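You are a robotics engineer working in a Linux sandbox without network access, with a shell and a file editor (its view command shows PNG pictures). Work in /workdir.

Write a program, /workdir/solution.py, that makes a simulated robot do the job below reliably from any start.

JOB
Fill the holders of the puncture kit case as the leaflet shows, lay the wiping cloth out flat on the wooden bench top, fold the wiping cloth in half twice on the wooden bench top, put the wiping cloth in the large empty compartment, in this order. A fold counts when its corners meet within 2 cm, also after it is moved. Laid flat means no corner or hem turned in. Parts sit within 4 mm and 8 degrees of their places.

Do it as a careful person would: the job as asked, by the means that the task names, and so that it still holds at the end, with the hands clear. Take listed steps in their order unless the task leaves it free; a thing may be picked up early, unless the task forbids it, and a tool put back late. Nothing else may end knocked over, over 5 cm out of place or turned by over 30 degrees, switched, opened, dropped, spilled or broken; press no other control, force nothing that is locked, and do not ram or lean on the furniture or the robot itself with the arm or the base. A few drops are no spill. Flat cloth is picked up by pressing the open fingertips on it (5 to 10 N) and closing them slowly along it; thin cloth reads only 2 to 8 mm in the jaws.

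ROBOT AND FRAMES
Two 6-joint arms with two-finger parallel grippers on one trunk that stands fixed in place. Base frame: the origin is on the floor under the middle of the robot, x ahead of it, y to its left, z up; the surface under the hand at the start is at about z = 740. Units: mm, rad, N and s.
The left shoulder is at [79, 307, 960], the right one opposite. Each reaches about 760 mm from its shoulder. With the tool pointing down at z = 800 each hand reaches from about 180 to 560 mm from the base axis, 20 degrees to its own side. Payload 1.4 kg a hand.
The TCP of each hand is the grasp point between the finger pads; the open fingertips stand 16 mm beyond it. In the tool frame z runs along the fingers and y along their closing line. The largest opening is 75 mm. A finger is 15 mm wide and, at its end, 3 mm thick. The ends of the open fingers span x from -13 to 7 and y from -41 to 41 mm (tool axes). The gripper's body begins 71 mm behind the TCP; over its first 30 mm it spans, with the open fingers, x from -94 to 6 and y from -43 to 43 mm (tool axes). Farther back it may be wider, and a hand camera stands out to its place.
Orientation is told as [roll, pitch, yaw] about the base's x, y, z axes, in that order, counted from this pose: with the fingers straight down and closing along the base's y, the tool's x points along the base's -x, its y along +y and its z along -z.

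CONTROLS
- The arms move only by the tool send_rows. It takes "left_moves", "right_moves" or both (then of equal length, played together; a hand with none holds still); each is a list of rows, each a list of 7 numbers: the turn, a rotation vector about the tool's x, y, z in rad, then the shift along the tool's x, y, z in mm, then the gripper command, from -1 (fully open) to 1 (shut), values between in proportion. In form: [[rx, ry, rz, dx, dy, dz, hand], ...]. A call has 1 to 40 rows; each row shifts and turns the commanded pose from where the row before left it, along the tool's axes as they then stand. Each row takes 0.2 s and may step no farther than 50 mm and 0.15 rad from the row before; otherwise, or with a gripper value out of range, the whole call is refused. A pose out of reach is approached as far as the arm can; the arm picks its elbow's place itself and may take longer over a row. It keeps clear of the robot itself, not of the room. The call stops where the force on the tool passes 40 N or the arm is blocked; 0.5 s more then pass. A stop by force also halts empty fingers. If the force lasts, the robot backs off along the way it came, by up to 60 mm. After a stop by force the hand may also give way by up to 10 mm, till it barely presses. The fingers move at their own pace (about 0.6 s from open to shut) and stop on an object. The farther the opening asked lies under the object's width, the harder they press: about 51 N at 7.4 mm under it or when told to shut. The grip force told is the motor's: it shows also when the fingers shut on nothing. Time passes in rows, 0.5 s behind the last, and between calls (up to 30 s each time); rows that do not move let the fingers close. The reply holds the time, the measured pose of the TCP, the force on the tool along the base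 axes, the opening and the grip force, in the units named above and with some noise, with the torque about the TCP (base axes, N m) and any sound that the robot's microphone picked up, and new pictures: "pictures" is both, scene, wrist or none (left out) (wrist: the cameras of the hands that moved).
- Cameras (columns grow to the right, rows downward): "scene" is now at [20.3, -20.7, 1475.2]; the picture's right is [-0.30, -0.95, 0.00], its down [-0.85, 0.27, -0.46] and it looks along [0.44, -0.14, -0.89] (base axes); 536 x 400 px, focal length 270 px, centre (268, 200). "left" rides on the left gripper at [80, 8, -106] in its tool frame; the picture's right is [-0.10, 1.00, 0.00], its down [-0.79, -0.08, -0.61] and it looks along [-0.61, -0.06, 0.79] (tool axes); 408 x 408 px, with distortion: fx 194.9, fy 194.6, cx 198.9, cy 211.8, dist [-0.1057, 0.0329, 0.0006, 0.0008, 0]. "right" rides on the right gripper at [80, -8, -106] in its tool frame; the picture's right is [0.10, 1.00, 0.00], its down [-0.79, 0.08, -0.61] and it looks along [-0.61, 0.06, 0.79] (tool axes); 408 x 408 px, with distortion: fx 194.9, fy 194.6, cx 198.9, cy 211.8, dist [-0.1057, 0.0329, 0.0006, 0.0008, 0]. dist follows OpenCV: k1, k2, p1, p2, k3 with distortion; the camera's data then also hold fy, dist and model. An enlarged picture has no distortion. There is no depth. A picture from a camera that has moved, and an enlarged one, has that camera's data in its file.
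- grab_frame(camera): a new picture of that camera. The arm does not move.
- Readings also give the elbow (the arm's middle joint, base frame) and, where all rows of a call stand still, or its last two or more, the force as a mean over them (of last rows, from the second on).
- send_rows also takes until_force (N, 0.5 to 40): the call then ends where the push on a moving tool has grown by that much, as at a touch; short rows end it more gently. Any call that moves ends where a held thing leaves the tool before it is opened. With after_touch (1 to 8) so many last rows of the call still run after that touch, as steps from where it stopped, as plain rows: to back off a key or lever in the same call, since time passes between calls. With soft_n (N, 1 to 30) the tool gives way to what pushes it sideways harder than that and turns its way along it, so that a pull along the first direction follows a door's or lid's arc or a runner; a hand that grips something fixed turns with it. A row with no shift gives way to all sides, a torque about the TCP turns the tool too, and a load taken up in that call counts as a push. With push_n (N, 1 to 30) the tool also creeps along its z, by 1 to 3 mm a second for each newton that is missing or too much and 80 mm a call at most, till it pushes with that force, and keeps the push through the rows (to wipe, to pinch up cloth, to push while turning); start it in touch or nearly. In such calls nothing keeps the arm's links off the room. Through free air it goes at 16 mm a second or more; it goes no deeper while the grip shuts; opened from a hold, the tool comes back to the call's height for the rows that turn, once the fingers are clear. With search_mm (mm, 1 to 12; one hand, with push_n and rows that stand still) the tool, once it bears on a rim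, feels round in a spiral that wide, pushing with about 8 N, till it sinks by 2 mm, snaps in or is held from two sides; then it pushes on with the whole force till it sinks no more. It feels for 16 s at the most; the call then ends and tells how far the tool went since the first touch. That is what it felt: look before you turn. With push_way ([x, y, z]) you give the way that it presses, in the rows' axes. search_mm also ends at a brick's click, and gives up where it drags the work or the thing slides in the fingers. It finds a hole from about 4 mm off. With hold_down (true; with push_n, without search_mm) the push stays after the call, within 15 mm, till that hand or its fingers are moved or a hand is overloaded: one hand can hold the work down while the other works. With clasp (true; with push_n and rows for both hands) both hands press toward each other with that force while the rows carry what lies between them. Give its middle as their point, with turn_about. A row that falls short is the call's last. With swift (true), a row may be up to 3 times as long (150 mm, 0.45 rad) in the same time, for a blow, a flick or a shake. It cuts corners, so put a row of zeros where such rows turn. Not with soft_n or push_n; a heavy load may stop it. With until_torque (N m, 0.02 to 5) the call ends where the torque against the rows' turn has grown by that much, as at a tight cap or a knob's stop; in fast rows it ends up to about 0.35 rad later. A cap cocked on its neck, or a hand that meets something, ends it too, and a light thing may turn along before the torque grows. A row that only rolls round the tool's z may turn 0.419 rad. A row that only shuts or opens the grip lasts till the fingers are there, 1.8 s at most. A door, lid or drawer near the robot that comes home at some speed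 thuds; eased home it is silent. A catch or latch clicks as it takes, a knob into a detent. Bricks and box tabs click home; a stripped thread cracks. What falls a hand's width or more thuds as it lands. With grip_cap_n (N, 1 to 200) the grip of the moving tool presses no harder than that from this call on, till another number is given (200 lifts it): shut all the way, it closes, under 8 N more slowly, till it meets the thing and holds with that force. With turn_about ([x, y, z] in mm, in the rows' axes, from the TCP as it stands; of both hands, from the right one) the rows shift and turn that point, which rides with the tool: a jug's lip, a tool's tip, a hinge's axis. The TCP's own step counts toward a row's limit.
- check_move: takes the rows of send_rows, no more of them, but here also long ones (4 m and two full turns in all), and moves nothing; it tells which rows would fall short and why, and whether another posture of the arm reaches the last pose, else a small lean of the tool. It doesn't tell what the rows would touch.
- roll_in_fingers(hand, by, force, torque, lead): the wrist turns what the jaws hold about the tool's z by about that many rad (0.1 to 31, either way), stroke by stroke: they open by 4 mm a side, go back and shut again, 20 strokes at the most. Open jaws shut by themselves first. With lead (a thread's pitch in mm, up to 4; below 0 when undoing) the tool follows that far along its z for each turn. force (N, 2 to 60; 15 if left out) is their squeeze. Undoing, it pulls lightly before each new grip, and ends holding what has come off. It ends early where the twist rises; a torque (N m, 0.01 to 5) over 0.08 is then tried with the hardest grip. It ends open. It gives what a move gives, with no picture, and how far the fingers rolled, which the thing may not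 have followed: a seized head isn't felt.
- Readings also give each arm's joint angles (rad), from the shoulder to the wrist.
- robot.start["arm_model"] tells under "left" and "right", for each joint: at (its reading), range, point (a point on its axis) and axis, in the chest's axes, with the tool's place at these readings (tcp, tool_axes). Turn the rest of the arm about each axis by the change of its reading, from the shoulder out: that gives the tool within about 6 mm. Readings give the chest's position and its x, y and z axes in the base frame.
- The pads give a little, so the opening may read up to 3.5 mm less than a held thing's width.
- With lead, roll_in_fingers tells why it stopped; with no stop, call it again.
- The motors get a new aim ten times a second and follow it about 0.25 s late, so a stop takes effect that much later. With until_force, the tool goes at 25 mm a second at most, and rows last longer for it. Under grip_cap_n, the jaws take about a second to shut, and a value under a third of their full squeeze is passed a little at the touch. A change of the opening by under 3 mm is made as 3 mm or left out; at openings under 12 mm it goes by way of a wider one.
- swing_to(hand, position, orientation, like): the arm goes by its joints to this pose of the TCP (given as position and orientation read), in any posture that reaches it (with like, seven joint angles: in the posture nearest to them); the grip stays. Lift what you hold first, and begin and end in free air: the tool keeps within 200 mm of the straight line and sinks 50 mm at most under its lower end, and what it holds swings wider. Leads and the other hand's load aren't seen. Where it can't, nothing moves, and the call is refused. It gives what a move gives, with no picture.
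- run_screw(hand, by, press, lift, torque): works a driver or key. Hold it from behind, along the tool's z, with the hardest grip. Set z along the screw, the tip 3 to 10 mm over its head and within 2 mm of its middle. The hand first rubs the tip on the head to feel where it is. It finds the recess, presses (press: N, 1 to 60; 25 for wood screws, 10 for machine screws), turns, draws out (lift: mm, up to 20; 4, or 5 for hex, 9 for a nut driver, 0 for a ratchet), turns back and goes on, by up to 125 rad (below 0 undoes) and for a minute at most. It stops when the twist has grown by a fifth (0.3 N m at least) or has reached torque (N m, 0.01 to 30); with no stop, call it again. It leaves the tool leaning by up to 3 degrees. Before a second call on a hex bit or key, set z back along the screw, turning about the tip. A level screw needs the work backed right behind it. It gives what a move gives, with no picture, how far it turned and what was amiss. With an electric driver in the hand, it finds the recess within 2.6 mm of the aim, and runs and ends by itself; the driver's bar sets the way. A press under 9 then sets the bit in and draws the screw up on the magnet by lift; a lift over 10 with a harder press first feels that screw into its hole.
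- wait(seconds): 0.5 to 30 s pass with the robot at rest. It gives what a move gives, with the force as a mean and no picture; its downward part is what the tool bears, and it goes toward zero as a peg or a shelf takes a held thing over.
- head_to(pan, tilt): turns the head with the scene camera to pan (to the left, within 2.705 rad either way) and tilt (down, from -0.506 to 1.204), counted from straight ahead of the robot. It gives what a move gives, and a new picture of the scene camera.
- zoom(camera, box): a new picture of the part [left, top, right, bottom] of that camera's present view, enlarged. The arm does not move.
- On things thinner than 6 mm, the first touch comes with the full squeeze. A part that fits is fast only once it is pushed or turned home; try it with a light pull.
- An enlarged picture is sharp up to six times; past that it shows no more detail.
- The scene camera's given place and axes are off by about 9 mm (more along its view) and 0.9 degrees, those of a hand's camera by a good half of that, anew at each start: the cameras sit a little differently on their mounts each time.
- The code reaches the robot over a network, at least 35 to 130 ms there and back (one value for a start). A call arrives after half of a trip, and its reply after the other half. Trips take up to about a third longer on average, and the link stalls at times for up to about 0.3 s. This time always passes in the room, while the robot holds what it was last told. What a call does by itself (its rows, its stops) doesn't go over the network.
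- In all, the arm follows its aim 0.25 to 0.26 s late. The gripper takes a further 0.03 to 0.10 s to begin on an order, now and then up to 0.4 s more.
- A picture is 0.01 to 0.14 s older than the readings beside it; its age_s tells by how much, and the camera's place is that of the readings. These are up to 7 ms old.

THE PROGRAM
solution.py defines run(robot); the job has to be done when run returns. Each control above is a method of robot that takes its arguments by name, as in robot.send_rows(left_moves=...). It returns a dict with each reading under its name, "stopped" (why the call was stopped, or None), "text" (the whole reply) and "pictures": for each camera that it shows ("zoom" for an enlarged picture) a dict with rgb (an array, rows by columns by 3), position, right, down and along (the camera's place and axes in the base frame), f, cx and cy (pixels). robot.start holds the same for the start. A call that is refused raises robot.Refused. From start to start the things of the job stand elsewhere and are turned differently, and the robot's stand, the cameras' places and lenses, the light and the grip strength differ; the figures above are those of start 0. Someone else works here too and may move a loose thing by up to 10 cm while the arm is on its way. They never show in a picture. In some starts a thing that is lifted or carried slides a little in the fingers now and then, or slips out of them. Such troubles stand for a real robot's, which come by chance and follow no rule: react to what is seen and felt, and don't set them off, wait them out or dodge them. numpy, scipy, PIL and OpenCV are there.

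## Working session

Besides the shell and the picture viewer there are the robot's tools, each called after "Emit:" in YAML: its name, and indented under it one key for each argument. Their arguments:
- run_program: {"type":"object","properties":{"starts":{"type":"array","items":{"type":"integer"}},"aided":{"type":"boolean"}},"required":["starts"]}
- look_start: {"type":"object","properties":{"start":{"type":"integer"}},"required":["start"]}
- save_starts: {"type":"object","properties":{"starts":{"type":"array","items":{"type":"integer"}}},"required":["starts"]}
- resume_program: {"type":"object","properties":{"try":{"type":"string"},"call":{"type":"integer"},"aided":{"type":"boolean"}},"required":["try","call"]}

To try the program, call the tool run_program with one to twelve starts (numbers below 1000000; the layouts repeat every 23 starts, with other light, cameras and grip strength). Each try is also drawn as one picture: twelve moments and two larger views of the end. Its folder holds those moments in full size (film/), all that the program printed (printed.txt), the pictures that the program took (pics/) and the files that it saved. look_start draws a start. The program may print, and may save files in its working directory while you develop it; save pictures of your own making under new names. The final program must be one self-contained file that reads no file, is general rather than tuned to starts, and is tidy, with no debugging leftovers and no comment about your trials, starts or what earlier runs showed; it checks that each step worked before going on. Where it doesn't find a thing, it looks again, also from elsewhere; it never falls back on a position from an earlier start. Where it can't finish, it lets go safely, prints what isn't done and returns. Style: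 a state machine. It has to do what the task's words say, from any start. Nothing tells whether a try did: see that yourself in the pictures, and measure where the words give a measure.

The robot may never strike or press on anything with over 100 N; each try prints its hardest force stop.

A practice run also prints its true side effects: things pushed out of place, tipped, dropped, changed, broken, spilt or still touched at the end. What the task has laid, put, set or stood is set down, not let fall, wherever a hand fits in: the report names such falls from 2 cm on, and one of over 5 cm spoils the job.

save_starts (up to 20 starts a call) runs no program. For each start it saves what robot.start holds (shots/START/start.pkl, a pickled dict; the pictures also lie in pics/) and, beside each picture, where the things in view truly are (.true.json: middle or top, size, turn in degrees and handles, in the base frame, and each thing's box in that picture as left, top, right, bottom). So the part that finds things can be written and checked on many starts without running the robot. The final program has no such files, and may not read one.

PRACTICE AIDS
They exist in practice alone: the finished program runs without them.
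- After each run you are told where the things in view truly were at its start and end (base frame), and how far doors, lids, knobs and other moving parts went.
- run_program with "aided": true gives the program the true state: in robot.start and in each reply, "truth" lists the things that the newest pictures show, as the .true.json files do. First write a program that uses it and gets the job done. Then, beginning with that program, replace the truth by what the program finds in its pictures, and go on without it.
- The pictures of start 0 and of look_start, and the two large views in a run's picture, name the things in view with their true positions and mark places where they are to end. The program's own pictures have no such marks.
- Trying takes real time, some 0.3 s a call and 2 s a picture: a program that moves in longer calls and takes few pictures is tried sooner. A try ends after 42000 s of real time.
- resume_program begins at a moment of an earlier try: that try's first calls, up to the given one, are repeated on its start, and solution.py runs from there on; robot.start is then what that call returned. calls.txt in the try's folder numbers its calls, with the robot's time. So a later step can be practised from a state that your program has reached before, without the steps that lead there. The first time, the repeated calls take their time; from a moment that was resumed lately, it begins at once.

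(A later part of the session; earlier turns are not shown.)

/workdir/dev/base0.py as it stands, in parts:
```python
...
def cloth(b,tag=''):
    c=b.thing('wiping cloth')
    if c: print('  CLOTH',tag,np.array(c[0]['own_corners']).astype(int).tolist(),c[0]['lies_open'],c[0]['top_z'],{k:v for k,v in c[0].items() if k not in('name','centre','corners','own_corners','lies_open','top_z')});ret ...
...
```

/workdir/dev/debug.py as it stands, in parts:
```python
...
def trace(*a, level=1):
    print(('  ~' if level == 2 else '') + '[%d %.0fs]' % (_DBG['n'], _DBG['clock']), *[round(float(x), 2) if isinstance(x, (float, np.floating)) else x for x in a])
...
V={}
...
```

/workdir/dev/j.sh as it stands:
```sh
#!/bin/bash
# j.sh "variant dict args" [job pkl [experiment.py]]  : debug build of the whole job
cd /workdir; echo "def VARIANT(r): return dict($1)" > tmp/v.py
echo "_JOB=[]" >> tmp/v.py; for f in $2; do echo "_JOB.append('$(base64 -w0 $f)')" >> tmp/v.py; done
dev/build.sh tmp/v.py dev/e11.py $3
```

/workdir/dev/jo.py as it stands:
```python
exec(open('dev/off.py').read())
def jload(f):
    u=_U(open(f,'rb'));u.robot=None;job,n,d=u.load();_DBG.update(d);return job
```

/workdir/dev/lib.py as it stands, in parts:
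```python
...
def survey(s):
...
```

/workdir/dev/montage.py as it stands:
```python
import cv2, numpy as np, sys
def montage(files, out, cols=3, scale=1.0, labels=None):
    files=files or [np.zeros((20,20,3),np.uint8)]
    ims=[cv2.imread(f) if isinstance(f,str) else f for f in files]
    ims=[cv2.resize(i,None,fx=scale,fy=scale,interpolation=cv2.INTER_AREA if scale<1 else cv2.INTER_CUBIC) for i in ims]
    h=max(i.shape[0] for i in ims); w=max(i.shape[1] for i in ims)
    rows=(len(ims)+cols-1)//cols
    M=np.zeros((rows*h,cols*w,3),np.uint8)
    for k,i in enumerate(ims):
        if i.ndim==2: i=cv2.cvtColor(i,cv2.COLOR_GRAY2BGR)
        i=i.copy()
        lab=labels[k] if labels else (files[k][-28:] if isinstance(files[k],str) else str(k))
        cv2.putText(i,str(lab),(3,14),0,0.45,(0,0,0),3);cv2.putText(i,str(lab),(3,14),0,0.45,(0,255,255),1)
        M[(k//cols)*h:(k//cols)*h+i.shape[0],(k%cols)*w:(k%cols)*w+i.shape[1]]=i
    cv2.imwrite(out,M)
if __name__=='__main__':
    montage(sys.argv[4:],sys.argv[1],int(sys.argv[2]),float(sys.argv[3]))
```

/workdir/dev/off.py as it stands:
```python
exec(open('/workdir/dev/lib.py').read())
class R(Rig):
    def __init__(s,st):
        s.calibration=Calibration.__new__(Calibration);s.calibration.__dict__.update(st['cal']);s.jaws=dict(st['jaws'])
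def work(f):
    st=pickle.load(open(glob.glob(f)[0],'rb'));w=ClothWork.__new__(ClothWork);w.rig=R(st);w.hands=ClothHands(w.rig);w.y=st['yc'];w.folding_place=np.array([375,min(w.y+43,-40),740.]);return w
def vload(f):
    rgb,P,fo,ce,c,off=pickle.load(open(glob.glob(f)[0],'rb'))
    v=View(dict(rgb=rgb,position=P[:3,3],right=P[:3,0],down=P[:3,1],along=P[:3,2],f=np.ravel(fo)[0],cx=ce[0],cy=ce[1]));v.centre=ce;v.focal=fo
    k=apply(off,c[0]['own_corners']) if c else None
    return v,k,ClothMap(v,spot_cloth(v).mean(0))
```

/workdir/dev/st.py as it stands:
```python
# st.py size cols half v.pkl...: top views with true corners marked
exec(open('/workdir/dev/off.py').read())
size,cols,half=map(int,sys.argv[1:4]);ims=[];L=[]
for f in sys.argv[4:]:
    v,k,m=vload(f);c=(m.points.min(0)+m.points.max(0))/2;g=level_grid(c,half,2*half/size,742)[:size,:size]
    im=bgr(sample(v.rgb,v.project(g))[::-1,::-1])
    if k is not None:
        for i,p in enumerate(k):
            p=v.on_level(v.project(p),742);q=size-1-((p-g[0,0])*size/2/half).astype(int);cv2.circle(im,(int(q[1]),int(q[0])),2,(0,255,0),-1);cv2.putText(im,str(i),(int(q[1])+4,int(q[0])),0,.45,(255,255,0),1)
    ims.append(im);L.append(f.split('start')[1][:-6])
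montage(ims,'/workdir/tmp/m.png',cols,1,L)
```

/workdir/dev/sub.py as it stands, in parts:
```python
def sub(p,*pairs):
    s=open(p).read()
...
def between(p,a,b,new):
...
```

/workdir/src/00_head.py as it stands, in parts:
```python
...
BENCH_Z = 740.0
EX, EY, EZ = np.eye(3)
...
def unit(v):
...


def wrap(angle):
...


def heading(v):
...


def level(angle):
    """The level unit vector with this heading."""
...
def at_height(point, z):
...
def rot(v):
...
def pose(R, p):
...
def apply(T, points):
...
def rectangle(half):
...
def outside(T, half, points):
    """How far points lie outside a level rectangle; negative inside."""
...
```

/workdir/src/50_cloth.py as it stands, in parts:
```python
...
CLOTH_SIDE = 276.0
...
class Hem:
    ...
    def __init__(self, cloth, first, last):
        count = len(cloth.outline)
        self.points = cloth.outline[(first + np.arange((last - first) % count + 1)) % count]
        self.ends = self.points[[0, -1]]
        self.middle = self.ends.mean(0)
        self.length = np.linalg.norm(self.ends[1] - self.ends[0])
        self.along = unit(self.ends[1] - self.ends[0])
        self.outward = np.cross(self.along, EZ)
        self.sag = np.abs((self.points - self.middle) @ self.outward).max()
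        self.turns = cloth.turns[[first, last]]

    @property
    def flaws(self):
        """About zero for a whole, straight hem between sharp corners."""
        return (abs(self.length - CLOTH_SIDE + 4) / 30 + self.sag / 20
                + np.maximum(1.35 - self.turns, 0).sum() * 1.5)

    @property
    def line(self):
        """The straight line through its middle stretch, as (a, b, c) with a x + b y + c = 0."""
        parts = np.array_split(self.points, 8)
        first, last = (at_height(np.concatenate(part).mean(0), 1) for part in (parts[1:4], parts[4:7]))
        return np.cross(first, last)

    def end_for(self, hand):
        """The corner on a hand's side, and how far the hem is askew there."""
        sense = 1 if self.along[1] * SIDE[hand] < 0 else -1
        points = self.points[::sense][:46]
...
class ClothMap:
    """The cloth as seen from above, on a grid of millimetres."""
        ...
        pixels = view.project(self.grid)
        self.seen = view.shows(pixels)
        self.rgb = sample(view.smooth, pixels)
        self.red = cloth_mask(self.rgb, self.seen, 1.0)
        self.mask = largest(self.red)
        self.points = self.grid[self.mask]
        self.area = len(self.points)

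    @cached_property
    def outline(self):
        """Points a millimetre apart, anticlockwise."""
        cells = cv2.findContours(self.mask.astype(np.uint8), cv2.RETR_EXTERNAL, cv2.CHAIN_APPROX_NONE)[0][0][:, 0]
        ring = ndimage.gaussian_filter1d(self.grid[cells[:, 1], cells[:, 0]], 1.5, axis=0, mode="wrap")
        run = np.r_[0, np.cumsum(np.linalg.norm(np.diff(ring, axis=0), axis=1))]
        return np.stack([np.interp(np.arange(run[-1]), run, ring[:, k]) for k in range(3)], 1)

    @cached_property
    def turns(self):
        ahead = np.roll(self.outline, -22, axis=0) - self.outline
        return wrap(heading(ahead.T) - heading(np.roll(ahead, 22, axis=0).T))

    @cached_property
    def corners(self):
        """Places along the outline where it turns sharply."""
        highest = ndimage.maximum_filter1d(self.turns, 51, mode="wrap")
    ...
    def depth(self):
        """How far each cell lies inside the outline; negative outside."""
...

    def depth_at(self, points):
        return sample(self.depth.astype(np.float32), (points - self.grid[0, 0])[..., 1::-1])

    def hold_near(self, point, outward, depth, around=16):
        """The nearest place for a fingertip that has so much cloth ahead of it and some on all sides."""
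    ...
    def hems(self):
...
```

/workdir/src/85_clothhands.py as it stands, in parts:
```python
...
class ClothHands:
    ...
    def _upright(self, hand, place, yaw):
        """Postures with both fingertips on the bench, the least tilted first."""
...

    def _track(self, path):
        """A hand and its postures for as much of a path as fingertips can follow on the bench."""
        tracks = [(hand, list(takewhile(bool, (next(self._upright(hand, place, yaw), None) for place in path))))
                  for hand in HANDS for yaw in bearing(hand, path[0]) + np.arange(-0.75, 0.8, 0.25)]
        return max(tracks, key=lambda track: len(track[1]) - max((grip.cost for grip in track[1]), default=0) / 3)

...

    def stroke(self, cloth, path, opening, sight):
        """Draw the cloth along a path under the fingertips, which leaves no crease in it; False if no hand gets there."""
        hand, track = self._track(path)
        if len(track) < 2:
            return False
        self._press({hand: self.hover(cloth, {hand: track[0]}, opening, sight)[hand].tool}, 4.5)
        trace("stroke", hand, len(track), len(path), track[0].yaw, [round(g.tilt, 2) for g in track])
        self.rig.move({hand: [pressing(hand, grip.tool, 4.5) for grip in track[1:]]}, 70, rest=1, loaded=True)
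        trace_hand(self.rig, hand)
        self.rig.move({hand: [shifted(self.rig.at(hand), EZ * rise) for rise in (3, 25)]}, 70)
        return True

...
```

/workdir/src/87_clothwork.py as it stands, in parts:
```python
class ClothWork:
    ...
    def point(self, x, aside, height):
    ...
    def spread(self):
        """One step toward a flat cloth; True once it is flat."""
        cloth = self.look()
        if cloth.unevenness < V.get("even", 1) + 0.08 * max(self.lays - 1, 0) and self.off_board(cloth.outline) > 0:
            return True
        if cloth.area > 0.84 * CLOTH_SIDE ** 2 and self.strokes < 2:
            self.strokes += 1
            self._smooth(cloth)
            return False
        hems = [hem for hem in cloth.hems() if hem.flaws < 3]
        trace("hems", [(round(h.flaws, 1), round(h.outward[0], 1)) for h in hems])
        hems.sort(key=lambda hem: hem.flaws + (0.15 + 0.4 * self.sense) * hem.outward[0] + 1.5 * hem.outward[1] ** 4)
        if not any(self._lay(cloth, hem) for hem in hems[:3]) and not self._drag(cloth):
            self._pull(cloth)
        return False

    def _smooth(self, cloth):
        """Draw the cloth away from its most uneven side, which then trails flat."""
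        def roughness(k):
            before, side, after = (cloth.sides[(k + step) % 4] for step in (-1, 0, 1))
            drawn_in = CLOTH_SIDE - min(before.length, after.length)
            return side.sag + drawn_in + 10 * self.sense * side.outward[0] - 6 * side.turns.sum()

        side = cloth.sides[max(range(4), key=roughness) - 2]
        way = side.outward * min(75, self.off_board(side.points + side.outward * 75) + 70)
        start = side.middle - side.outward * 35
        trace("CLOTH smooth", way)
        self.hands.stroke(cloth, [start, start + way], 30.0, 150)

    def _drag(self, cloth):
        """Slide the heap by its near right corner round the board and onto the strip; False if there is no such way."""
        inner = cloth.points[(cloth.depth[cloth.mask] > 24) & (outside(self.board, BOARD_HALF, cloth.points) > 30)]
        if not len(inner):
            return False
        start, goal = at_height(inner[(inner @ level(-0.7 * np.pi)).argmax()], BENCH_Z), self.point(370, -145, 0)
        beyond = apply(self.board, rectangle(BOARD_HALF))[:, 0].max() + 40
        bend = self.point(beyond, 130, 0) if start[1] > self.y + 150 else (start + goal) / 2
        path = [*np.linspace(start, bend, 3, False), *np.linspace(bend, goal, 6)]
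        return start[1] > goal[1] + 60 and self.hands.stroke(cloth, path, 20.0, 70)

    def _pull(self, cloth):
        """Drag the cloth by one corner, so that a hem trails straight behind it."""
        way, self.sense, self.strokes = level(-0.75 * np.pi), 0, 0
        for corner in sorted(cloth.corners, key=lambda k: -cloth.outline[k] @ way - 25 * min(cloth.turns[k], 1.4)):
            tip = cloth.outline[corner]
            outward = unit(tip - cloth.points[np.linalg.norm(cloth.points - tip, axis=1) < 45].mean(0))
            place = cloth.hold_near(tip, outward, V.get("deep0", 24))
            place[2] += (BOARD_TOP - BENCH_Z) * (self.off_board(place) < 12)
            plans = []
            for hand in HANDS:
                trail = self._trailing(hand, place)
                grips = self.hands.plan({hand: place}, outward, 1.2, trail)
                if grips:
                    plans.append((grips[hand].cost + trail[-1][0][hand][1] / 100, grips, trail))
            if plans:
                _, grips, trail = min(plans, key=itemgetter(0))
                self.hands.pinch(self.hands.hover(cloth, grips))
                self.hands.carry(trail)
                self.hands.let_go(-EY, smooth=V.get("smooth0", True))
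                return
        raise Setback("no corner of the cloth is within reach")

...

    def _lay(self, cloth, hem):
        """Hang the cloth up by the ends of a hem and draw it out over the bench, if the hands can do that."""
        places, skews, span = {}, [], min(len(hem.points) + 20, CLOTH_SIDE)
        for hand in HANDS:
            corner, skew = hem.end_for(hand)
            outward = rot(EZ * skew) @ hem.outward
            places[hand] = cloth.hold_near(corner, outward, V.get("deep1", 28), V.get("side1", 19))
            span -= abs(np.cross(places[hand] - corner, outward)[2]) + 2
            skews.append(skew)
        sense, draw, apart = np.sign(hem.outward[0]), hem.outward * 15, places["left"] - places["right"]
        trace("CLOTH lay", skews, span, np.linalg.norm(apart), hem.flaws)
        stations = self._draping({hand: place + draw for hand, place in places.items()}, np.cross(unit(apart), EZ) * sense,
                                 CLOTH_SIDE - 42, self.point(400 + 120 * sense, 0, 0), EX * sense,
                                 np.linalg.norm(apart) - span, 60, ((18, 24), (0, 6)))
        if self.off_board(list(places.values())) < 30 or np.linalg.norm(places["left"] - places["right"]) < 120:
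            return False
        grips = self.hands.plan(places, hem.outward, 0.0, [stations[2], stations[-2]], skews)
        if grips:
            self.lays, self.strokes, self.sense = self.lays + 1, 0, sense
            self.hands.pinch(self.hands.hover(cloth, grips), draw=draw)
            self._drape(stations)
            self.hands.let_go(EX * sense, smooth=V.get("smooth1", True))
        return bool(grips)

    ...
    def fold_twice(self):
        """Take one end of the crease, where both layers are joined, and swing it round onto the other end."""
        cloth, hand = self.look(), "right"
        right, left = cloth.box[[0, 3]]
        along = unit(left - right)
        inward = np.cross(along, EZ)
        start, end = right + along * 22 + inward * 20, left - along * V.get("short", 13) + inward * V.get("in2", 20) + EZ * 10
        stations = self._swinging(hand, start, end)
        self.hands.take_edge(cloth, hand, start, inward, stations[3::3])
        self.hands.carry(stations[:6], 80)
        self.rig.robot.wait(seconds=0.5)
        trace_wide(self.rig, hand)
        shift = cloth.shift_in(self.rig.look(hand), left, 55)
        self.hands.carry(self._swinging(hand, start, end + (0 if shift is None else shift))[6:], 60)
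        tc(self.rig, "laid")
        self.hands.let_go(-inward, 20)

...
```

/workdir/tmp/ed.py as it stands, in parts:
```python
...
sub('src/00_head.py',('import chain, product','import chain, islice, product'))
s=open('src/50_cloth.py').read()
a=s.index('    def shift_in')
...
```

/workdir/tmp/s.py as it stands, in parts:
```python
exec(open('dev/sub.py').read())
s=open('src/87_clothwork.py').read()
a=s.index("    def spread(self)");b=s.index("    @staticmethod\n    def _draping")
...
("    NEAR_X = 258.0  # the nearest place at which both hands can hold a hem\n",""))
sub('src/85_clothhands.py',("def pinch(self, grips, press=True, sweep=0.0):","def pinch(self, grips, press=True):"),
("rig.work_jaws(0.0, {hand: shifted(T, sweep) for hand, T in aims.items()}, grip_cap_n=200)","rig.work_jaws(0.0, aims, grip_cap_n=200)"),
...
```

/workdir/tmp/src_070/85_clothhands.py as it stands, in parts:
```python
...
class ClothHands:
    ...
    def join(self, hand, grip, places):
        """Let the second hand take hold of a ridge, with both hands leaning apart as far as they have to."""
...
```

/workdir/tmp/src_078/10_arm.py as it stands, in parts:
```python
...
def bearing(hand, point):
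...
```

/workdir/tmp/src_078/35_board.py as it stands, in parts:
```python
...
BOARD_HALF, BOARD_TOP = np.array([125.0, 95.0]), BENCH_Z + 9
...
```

View /workdir/tmp/m.png

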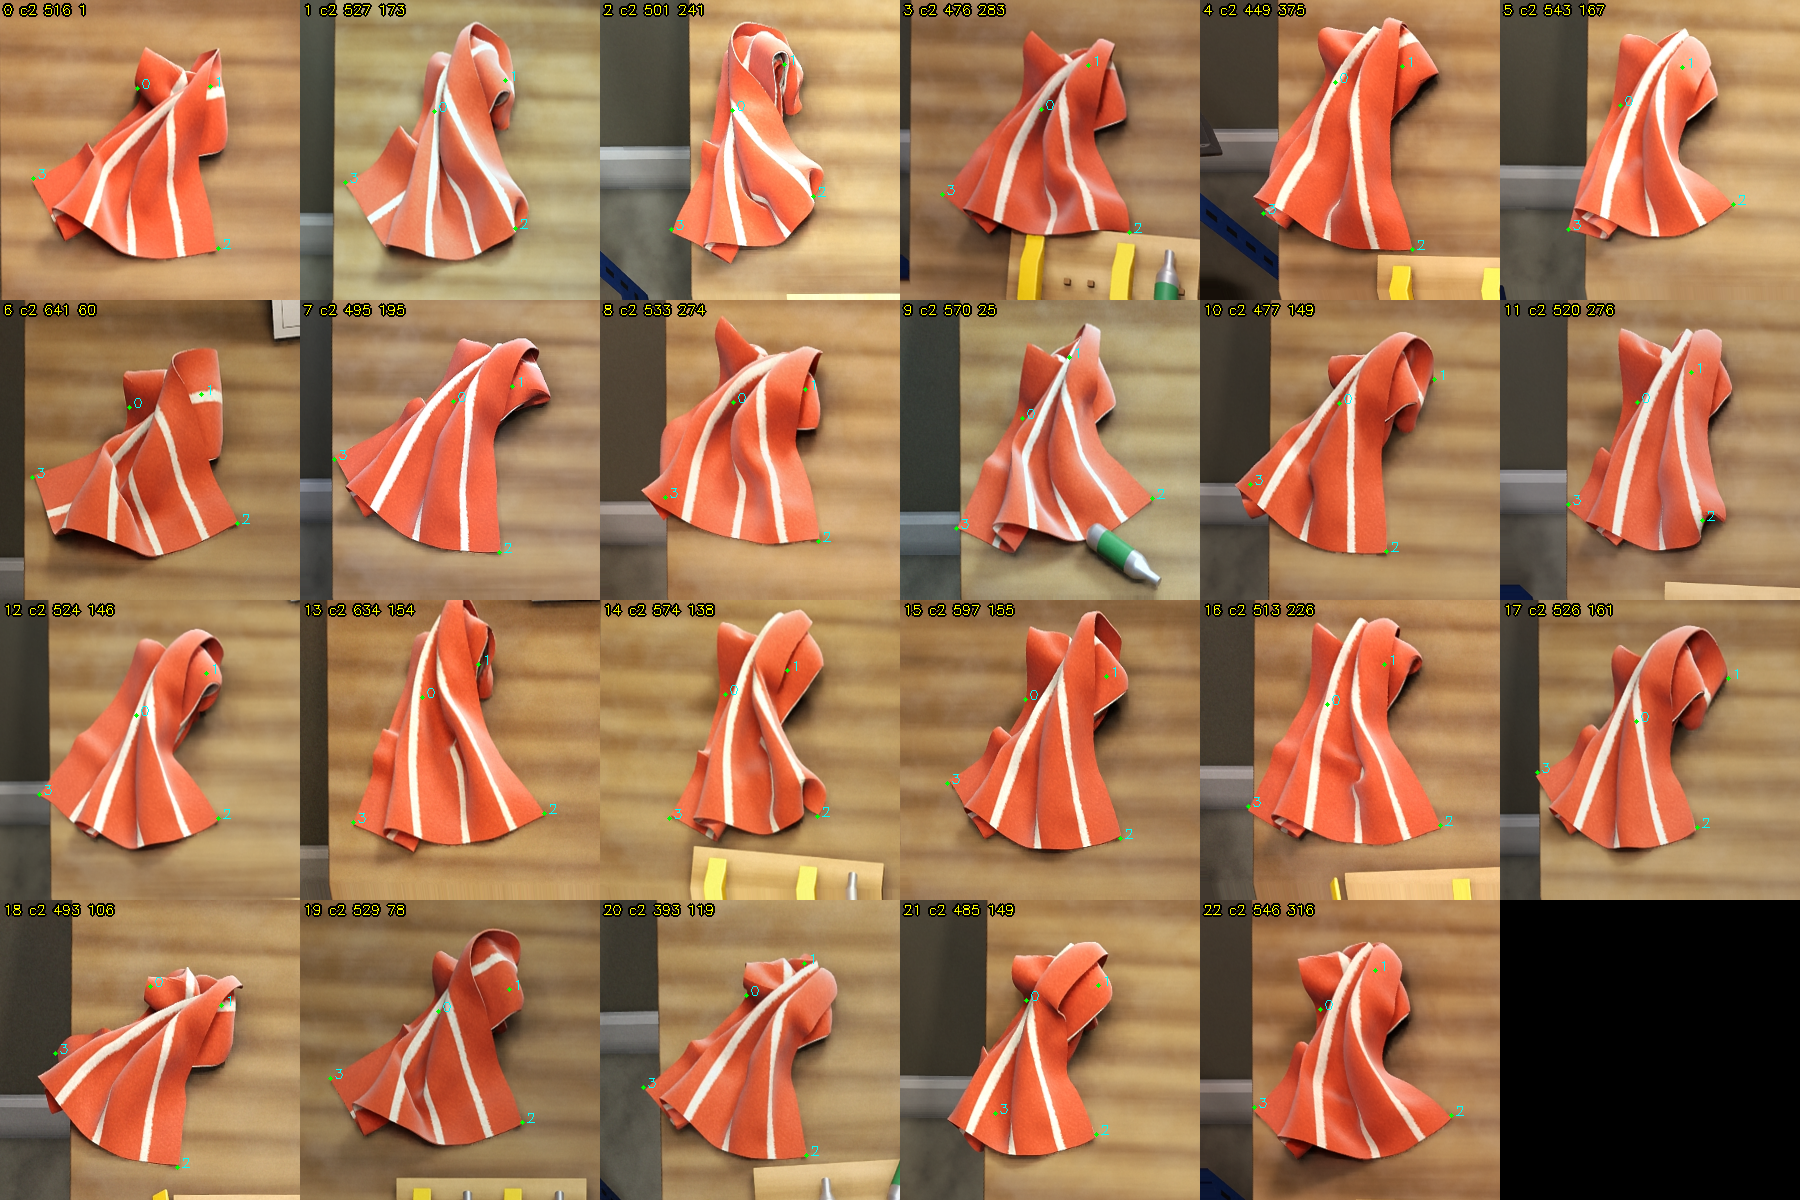

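```bash
cd /workdir && python3 dev/st.py 240 7 190 $(for s in 6 14 22 4 21; do ls runs/079_start$s/*_v.pkl | head -7; done)
```

```text
(no output)
```

View /workdir/tmp/m.png

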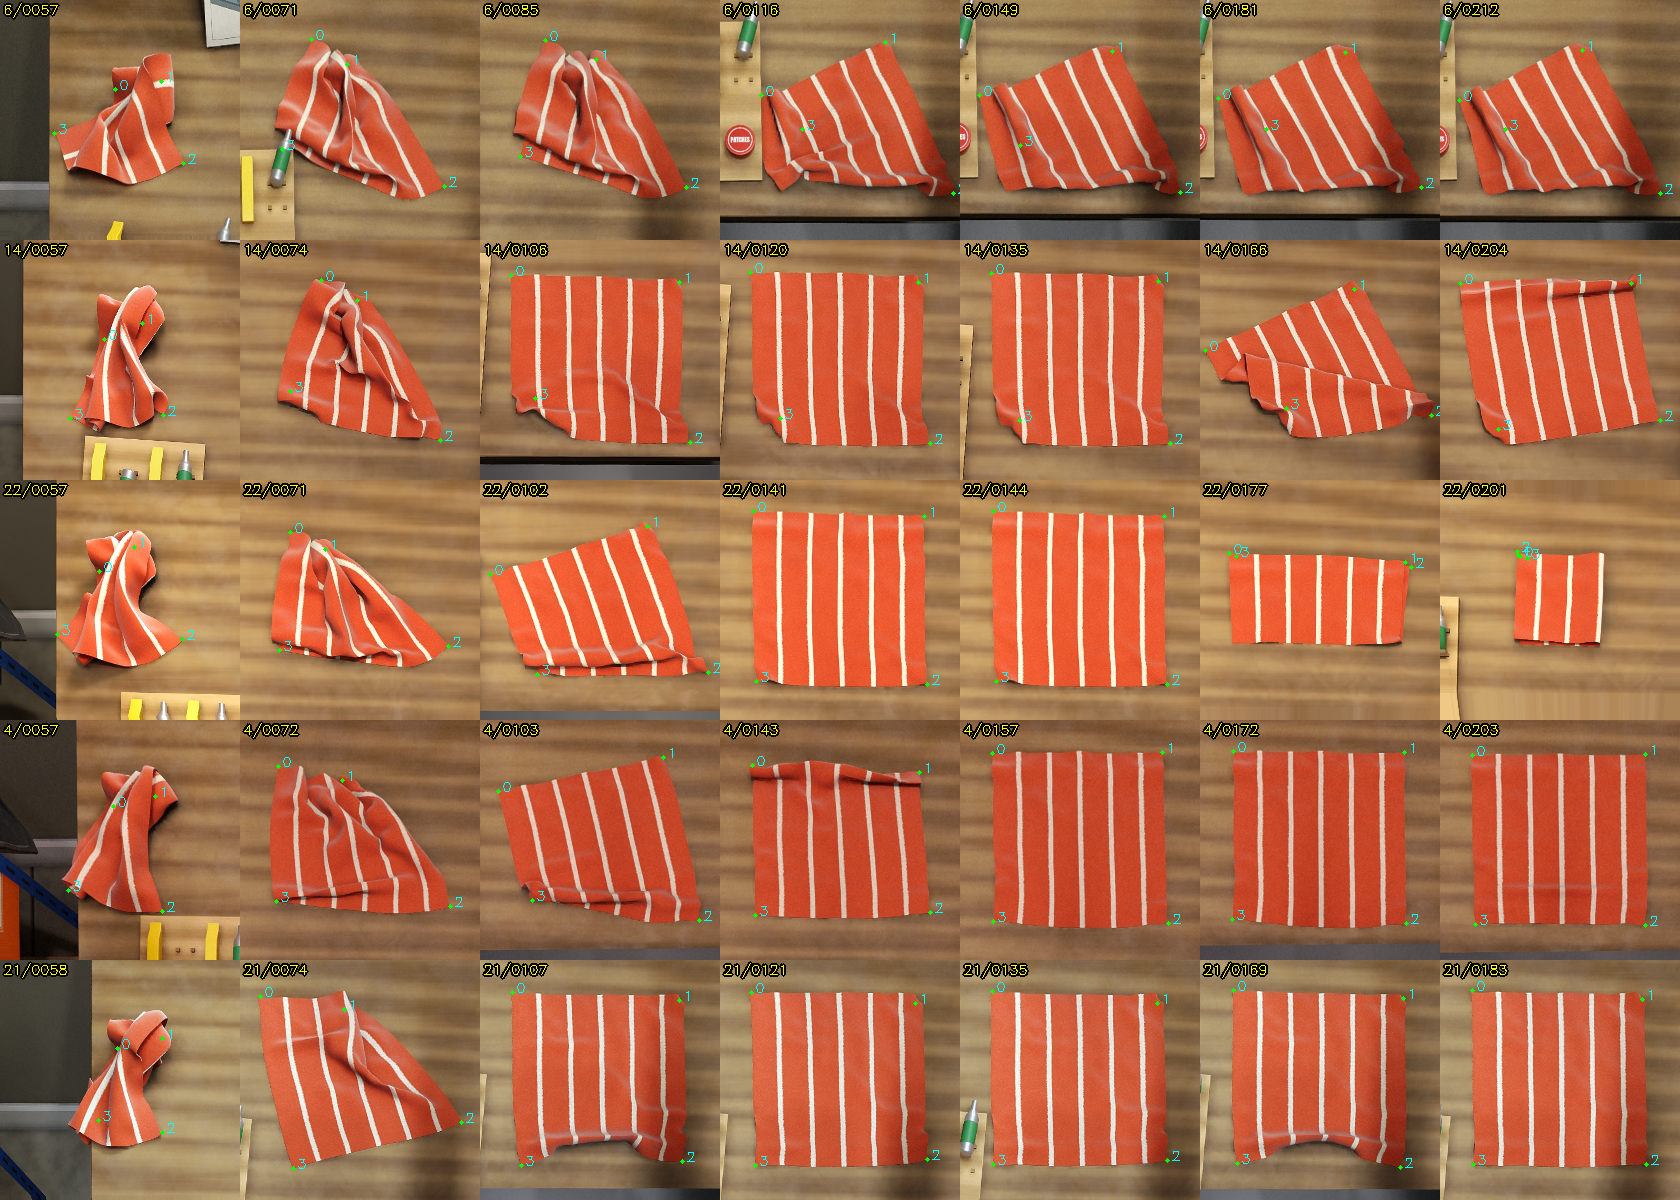

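```bash
cd /workdir && cat dev/sub.py dev/fake.py tmp/t3.py && cat > tmp/h.py <<'E'
exec(open('/workdir/dev/lib.py').read())
for s in range(23):
    S=survey(s+23);v=S['heap'];c=S['get']('wiping cloth')[0];k=apply(S['off'],c['own_corners'])
    b=S['get']('puncture parts board')[0];B=S['off']@pose(rot(EZ*np.radians(b['yaw']+90)),b['centre']);R=apply(B,rectangle(BOARD_HALF))
    m=ClothMap(v,k.mean(0));i=(m.outline@level(-0.7*np.pi)).argmax()
    print(s,'c2',k[2,:2].astype(int),'tip',m.outline[i,:2].astype(int),'beyond %d ymin %d'%(R[:,0].max(),R[:,1].min()),'hem %d'%np.degrees(wrap(heading(m.outline[i-70]-m.outline[i-10])-np.pi/2)))
E
python3 tmp/h.py
```

```text
def sub(p,*pairs):
    s=open(p).read()
    for a,b in pairs:
        assert a in s,a
        s=s.replace(a,b)
    open(p,'w').write(s)
def between(p,a,b,new):
    s=open(p).read();i=s.index(a);j=s.index(b,i) if b else len(s)
    open(p,'w').write(s[:i]+new+s[j:])
exec(open('dev/jo.py').read())
class Fake:
    class Refused(Exception): pass
    def __init__(s,rig): s.rig=rig;s.T={h:rig.reading(h) for h in HANDS};s.w={h:rig.width(h) for h in HANDS};s.reset();rig.aim=dict(s.T)
    def reset(s): s.m={'left':9,'right':9,'gap':999,'low':999};s.log=[]
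    def wait(s,**k): return s.rep()
    def rep(s):
        r=dict(stopped=None,clock=0)
        for h in HANDS:
            r.update({h+'_position':s.T[h][:3,3],h+'_orientation':Rotation.from_matrix(s.T[h][:3,:3]@DOWN).as_euler('xyz'),h+'_grip_width':max(s.w[h],3.8),h+'_wrist_force':[0,0,0]})
        return r
    def send_rows(s,**k):
        n=max(len(k.get(h+'_moves',[])) for h in HANDS);m=9
        for i in range(n):
            for h in HANDS:
                if h+'_moves' in k:
                    r=np.array(k[h+'_moves'][i]);assert np.linalg.norm(r[:3])<0.15 and np.linalg.norm(r[3:6])<50
                    s.T[h]=stepped(s.T[h],r[:6]);s.w[h]=(1-r[6])*37.5;m=min(m,reach_margin(h,s.T[h]));s.m[h]=min(s.m[h],round(reach_margin(h,s.T[h]),2))
                    s.m['low']=min(s.m['low'],int((hand_balls(s.rig.calibration.tool(h,s.T[h]),s.w[h])[...,2]-HAND_BALLS[:,3])[:,np.r_[0:21,28:35]].min()-740))
            if i%3==0: s.m['gap']=min(s.m['gap'],int(arms_gap(s.T['left'],s.T['right'])))
        s.log.append(round(m,2))
        return s.rep()
def rect(c,yaw,half):
    m=ClothMap.__new__(ClothMap);m.grid=level_grid(np.round(c[:2]),300,1.0,742.);m.mask=m.red=outside(pose(rot(EZ*yaw),at_height(c,742)),half,m.grid)<0;m.points=m.grid[m.mask];m.area=len(m.points);return m
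def fake(f):
    job=jload(glob.glob(f)[0]);r=job.rig;r.robot=Fake(r);r.look=lambda *a:None
    ClothMap.shift_in=lambda *a:np.zeros(3)
    for n in ('trace_hang','trace_hand','trace_state','sn','tc'): globals()[n]=lambda *a:None
    globals()['trace']=lambda *a,level=1:level==1 and V.get('loud') and print(*a)
    def look(): r.park(*HANDS);return job.seen.pop(0) if len(job.seen)>1 else job.seen[0]
    job.cloth.look=look
    return job
exec(open('dev/fake.py').read())
V['loud']=1
for s in (0,1,5,6,10,13,14,17,18,19,21,22):
    job=fake(sorted(glob.glob('runs/078_start%d/*jspread.pkl'%s))[0]);fs=sorted(glob.glob('runs/078_start%d/*_v.pkl'%s));print('==',s,int(job.cloth.y))
    for f in fs[:2]:
        job.seen=[vload(f)[2]];t=time.time();job.rig.robot.reset()
        _p=trace;globals()['trace']=lambda *a,level=1:a[0] in('stroke','CLOTH lay') and print(*[np.round(x,2) if not isinstance(x,str) else x for x in a],end=' ')
        try: job.cloth.spread()
        except Setback as e: print(e)
        print(job.rig.robot.m,round(time.time()-t,1))
0 c2 [516   1] tip [514   3] beyond 450 ymin -82 hem 5
1 c2 [527 173] tip [532 165] beyond 393 ymin 71 hem 30
2 c2 [501 241] tip [479 245] beyond 402 ymin 76 hem 24
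3 c2 [476 283] tip [477 282] beyond 483 ymin 206 hem 4
4 c2 [449 375] tip [449 374] beyond 439 ymin 217 hem -4
5 c2 [543 167] tip [538 170] beyond 448 ymin 24 hem 23
6 c2 [641  60] tip [641  60] beyond 519 ymin -20 hem 23
7 c2 [495 195] tip [497 194] beyond 427 ymin 70 hem -6
8 c2 [533 274] tip [536 274] beyond 429 ymin 131 hem 0
9 c2 [570  25] tip [567  26] beyond 433 ymin -72 hem 21
10 c2 [477 149] tip [476 150] beyond 401 ymin -25 hem -6
11 c2 [520 276] tip [519 253] beyond 458 ymin 119 hem 35
12 c2 [524 146] tip [521 148] beyond 444 ymin 25 hem 16
13 c2 [634 154] tip [630 155] beyond 533 ymin 48 hem 20
14 c2 [574 138] tip [577 135] beyond 537 ymin 70 hem 21
15 c2 [597 155] tip [599 155] beyond 510 ymin 75 hem 8
16 c2 [513 226] tip [509 226] beyond 472 ymin 122 hem 12
17 c2 [526 161] tip [523 164] beyond 419 ymin 20 hem 9
18 c2 [493 106] tip [497 106] beyond 461 ymin -80 hem -12
19 c2 [529  78] tip [528  79] beyond 472 ymin 14 hem 15
20 c2 [393 119] tip [392 118] beyond 389 ymin -31 hem -2
21 c2 [485 149] tip [482 153] beyond 381 ymin -29 hem 12
22 c2 [546 316] tip [539 318] beyond 460 ymin 220 hem 28
```

```bash
cd /workdir && cat > tmp/p.py <<'E'
exec(open('dev/sub.py').read())
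between('src/87_clothwork.py','    def _drag(self','    def _pull(self','''    def _drag(self, cloth):
        """Slide the heap by its near right corner past the board, so that the near hem trails straight behind it."""
        inner = cloth.points[(cloth.depth[cloth.mask] > 24) & (outside(self.board, BOARD_HALF, cloth.points) > 30)]
        if not len(inner):
            return False
        corner = (cloth.outline @ level(-0.7 * np.pi)).argmax()
        start = at_height(inner[(inner @ level(-0.7 * np.pi)).argmax()], BENCH_Z)
        beyond = apply(self.board, rectangle(BOARD_HALF))[:, 0].max() + 75
        goal = self.point(max(beyond, min(start[0], 580)), -140, 0)
        goal[1] = max(goal[1], min(-140, start[1] - 170))
        path = np.linspace(start, goal, 9)
        path[2:, 0] = np.maximum(path[2:, 0], goal[0])
        turn = np.clip(wrap(1.35 - heading(cloth.outline[corner - 70] - cloth.outline[corner - 10])), -0.7, 0)
        return start[1] > goal[1] + 60 and self.hands.stroke(cloth, path, 20.0, 70, turn)

''')
sub('src/87_clothwork.py',('V.get("in2", 20)','V.get("in2", 9)'))
between('src/85_clothhands.py','    def _track(self','    # Moves','''    def _track(self, path, turn):
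        """A hand and its postures for as much of a path as fingertips can follow on the bench, turning early on the way."""
        turns = turn * np.minimum(np.arange(len(path)) / 3, 1)
        tracks = [(hand, list(takewhile(bool, (next(self._upright(hand, *at), None) for at in zip(path, yaw + turns)))))
                  for hand in HANDS for yaw in bearing(hand, path[0]) + np.arange(-0.75, 0.8, 0.25)]
        return max(tracks, key=lambda track: len(track[1]) - max((grip.cost for grip in track[1]), default=0) / 3)

''')
sub('src/85_clothhands.py',('def stroke(self, cloth, path, opening, sight):','def stroke(self, cloth, path, opening, sight, turn=0.0):'),('self._track(path)','self._track(path, turn)'))
sub('src/50_cloth.py',('''        self.turns = cloth.turns[[first, last]]
''','''        self.turns, self.cloth = cloth.turns[[first, last]], cloth
'''),('''    @property
    def line(self):''','''    @property
    def slant(self):
        """How far the stripes beside it are from running along or across it, as they do at a true hem."""
        points, grain = self.cloth.grain
        beside = (points - self.middle) @ self.outward > -55
        return abs(np.angle(grain[beside].sum() * np.exp(-4j * heading(self.along)))) / 4

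    @property
    def line(self):'''),('''    def depth_at(self''','''    @cached_property
    def grain(self):
        """Points inside the cloth, and the edges of its stripes there as complex numbers of four times their angle."""
        inside = self.depth > 6
        slopes = np.gradient(ndimage.gaussian_filter(self.rgb[..., 1] / (self.rgb[..., 0] + 1), 1.5))
        slope = (slopes[0] + 1j * slopes[1])[inside]
        return self.grid[inside], np.abs(slope) ** 2 * np.exp(4j * np.angle(slope))

    def depth_at(self'''))
E
python3 tmp/p.py; cat > tmp/h.py <<'E'
exec(open('/workdir/dev/off.py').read())
for s in (0,3,4,6,14,19,21,22):
  for f in sorted(glob.glob('runs/079_start%d/*_v.pkl'%s))[1:4]:
    v,k,m=vload(f);o=[]
    for h in m.hems():
        if h.flaws<3:
            d=np.linalg.norm((h.ends[:,None]-k)[...,:2],axis=2)
            o.append('%d%d(%d,%d) f%.1f L%d sag%d sl%d'%(*d.argmin(1),*d.min(1),h.flaws,h.length,h.sag,np.degrees(h.slant)))
    print(f[14:-6],m.area//1000,' | '.join(o))
E
python3 tmp/h.py; sed -i 's/fs\[:2\]/fs[:1]/' tmp/t3.py; python3 tmp/t3.py | cut -c1-200
```

```text
0/0074 46 21(1,15) f2.0 L247 sag10 sl7 | 20(1,3) f2.2 L304 sag23 sl18 | 03(3,2) f1.4 L265 sag24 sl2 | 32(2,1) f0.9 L272 sag16 sl0
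0/0111 74 21(2,2) f0.8 L260 sag4 sl1 | 10(2,3) f0.5 L269 sag4 sl2 | 03(3,2) f0.2 L273 sag2 sl0 | 32(2,2) f0.3 L272 sag5 sl0
0/0114 74 21(2,3) f0.8 L260 sag4 sl1 | 10(3,3) f0.5 L269 sag4 sl1 | 03(3,2) f0.2 L273 sag2 sl0 | 32(2,2) f0.3 L272 sag5 sl0
3/0073 46 20(1,2) f2.9 L306 sag35 sl34 | 03(2,2) f1.8 L247 sag18 sl1 | 32(2,1) f0.8 L272 sag15 sl1
3/0103 72 21(3,1) f0.6 L269 sag9 sl0 | 10(1,2) f0.3 L270 sag4 sl1 | 03(2,18) f2.8 L253 sag20 sl4 | 32(18,3) f2.4 L242 sag4 sl2
3/0121 74 21(2,1) f0.4 L267 sag4 sl0 | 10(1,3) f0.4 L269 sag6 sl1 | 03(3,1) f1.3 L258 sag6 sl1 | 32(1,2) f1.3 L263 sag11 sl2
4/0072 48 21(2,13) f2.8 L256 sag23 sl22 | 03(3,0) f2.9 L211 sag10 sl2 | 32(0,2) f1.1 L274 sag14 sl8
4/0103 62 21(2,4) f0.9 L267 sag12 sl0 | 10(4,1) f0.5 L263 sag2 sl2 | 32(1,2) f1.4 L264 sag12 sl15
4/0143 65 21(2,1) f1.8 L223 sag2 sl0 | 10(1,4) f0.8 L268 sag13 sl4 | 03(4,1) f1.5 L235 sag4 sl1 | 32(1,2) f0.5 L274 sag8 sl1
6/0071 37 21(1,16) f2.3 L248 sag11 sl7 | 20(1,3) f2.9 L310 sag32 sl18 | 32(38,1) f2.4 L281 sag40 sl35
6/0085 41 21(2,13) f1.5 L254 sag12 sl4 | 32(38,2) f2.6 L285 sag35 sl21 | 32(1,2) f1.6 L264 sag27 sl16
6/0116 51 21(2,2) f1.1 L259 sag9 sl0 | 10(2,75) f2.4 L282 sag24 sl6 | 32(102,2) f1.1 L271 sag20 sl23
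14/0074 41 21(2,14) f2.7 L252 sag17 sl11 | 20(2,34) f2.7 L292 sag25 sl20 | 32(24,2) f1.2 L261 sag17 sl8
14/0106 67 21(3,7) f1.3 L257 sag9 sl5 | 10(7,1) f0.9 L259 sag2 sl2 | 03(1,35) f2.3 L218 sag9 sl1 | 32(35,3) f1.3 L270 sag24 sl12
14/0120 71 21(3,10) f1.1 L267 sag11 sl3 | 10(10,2) f0.9 L259 sag3 sl1 | 03(2,32) f2.5 L232 sag8 sl0 | 03(2,41) f3.0 L274 sag36 sl9 | 32(32,3) f2.4 L268 sag29 sl12 | 32(41,3) f3.0 L222 sag4 sl5
19/0073 41 03(1,2) f2.6 L216 sag14 sl2 | 32(2,2) f1.0 L269 sag17 sl3
19/0104 73 21(1,7) f0.8 L271 sag9 sl1 | 10(7,2) f0.8 L262 sag2 sl2 | 03(2,2) f0.6 L257 sag3 sl0 | 32(2,1) f0.4 L269 sag5 sl0
19/0107 73 21(1,6) f0.8 L270 sag8 sl1 | 10(6,2) f0.8 L262 sag2 sl2 | 03(2,2) f0.7 L257 sag3 sl0 | 32(2,1) f0.4 L269 sag5 sl0
21/0074 57 21(1,27) f0.9 L278 sag13 sl15 | 03(4,1) f0.6 L272 sag10 sl0 | 32(1,1) f0.4 L273 sag7 sl2
21/0107 67 21(1,8) f1.4 L263 sag10 sl3 | 10(8,3) f0.9 L261 sag2 sl1 | 03(3,1) f0.5 L269 sag8 sl0 | 32(1,1) f2.6 L253 sag35 sl3
21/0121 74 21(1,13) f1.8 L262 sag12 sl2 | 10(13,2) f1.3 L258 sag3 sl2 | 03(2,1) f0.1 L271 sag1 sl0 | 32(1,1) f0.7 L270 sag7 sl0
22/0071 36 21(1,14) f1.9 L253 sag7 sl15 | 20(1,1) f2.3 L305 sag24 sl23 | 32(22,1) f2.9 L278 sag36 sl22 | 32(5,1) f2.9 L261 sag31 sl20
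22/0102 56 21(5,5) f1.2 L253 sag10 sl5 | 10(5,3) f0.8 L255 sag3 sl1 | 32(25,5) f2.4 L289 sag17 sl18 | 32(4,5) f1.6 L265 sag7 sl14
22/0141 74 21(3,3) f0.4 L265 sag4 sl0 | 10(3,3) f0.4 L264 sag3 sl0 | 03(3,2) f0.4 L267 sag5 sl0 | 32(2,3) f0.5 L267 sag7 sl3
== 0 -266
stroke right 9 9 0.59 [0.48 0.4  0.32 0.32 0.24 0.24 0.24 0.16 0.16] {'left': 9, 'right': 0.16, 'gap': 310, 'low': 0} 0.6
== 1 -95
stroke left 9 9 -0.22 [0.16 0.16 0.24 0.32 0.4  0.48 0.56 0.64 0.8 ] {'left': 0.17, 'right': 0.08, 'gap': 298, 'low': -14} 0.3
== 5 -146
CLOTH lay [0.04 0.14] 183.95 166.48 2.6 stroke left 9 9 -0.18 [0.08 0.16 0.24 0.24 0.32 0.48 0.56 0.64 0.8 ] {'left': 0.19, 'right': 0.15, 'gap': 312, 'low': -13} 0.4
== 6 -200
stroke left 8 9 -0.1 [0.64 0.64 0.64 0.72 0.72 0.72 0.8  0.8 ] {'left': 0.21, 'right': 0.09, 'gap': 339, 'low': -15} 0.3
== 10 -195
stroke left 9 9 -0.77 [0.   0.   0.08 0.16 0.24 0.32 0.4  0.48 0.64] {'left': 0.21, 'right': 9, 'gap': 273, 'low': -6} 0.4
== 13 -132
CLOTH lay [0.04 0.01] 222.65 201.44 1.61 CLOTH lay [0.24 0.29] 213.27 183.66 2.2 stroke left 8 9 0.04 [0.48 0.48 0.48 0.56 0.64 0.64 0.72 0.8 ] {'left': 0.22, 'right': 0.2, 'gap': 343, 'low': -15} 0.3
== 14 -97
stroke left 6 9 0.0 [0.4  0.48 0.56 0.64 0.72 0.8 ] {'left': 0.17, 'right': 0.13, 'gap': 393, 'low': -11} 0.3
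== 17 -151
stroke left 9 9 -0.22 [0.16 0.24 0.32 0.32 0.4  0.48 0.56 0.72 0.8 ] {'left': 0.15, 'right': 0.13, 'gap': 313, 'low': -14} 0.4
== 18 -256
stroke right 9 9 0.75 [0.72 0.64 0.56 0.48 0.4  0.4  0.32 0.24 0.24] {'left': 9, 'right': 0.12, 'gap': 239, 'low': -8} 0.6
== 19 -155
stroke right 9 9 0.72 [0.64 0.56 0.56 0.48 0.4  0.32 0.24 0.24 0.16] {'left': 9, 'right': 0.15, 'gap': 254, 'low': -7} 0.5
== 21 -201
stroke left 9 9 -0.25 [0.   0.   0.08 0.16 0.24 0.32 0.4  0.48 0.64] {'left': 0.21, 'right': 0.16, 'gap': 265, 'low': -7} 0.4
== 22 0
stroke left 9 9 -0.15 [0.16 0.16 0.16 0.16 0.24 0.4  0.48 0.64 0.8 ] {'left': 0.15, 'right': 0.15, 'gap': 328, 'low': -13} 0.4
```

```bash
cd /workdir && cat > tmp/p.py <<'E'
exec(open('dev/sub.py').read())
between('src/87_clothwork.py','        if cloth.area > 0.84','    def _smooth(self','''        opened = cloth.area / CLOTH_SIDE ** 2
        hems = sorted((hem for hem in cloth.hems() if hem.flaws < 4.5),
                      key=lambda hem: hem.flaws + (0.15 + 0.4 * self.sense) * hem.outward[0] + 1.5 * hem.outward[1] ** 4)[:3]
        trace("hems", [(round(h.flaws, 1), round(h.outward[0], 1)) for h in hems])
        if not (opened > 0.84 and self._smooth(cloth)
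                or any(self._lay(cloth, hem, V.get("side1", 19)) for hem in hems if hem.flaws < 1.4)
                or opened > 0.6 and self.lays and self._smooth(cloth)
                or not self.lays and self._drag(cloth)
                or any(self._lay(cloth, hem, 50) for hem in hems)
                or self._drag(cloth)):
            self._pull(cloth)
        return False

''')
sub('src/87_clothwork.py',('''        self.hands.stroke(cloth, [start, start + way], 30.0, 150)
''','''        self.strokes += 1
        return self.strokes < 3 and self.hands.stroke(cloth, [start, start + way], 30.0, 150)
'''),('def _lay(self, cloth, hem):','def _lay(self, cloth, hem, inset):'),
('''cloth.hold_near(corner, outward, V.get("deep1", 28), V.get("side1", 19))''','''cloth.hold_near(corner + rot(EZ * skew) @ unit(hem.middle - corner) * inset, outward, V.get("deep1", 28), 19)'''),
('V.get("even", 1)','V.get("even", 1.25)'))
sub('src/50_cloth.py',('''    @property
    def flaws''','''    @cached_property
    def flaws'''),('self.sag / 20\n','self.sag / 20 + 6 * self.slant\n'))
E
python3 tmp/p.py; dev/j.sh "tries=7,pics=1,nofill=1,hangpic=1,side1=40,stop='stow'"
```

```text
(no output)
```

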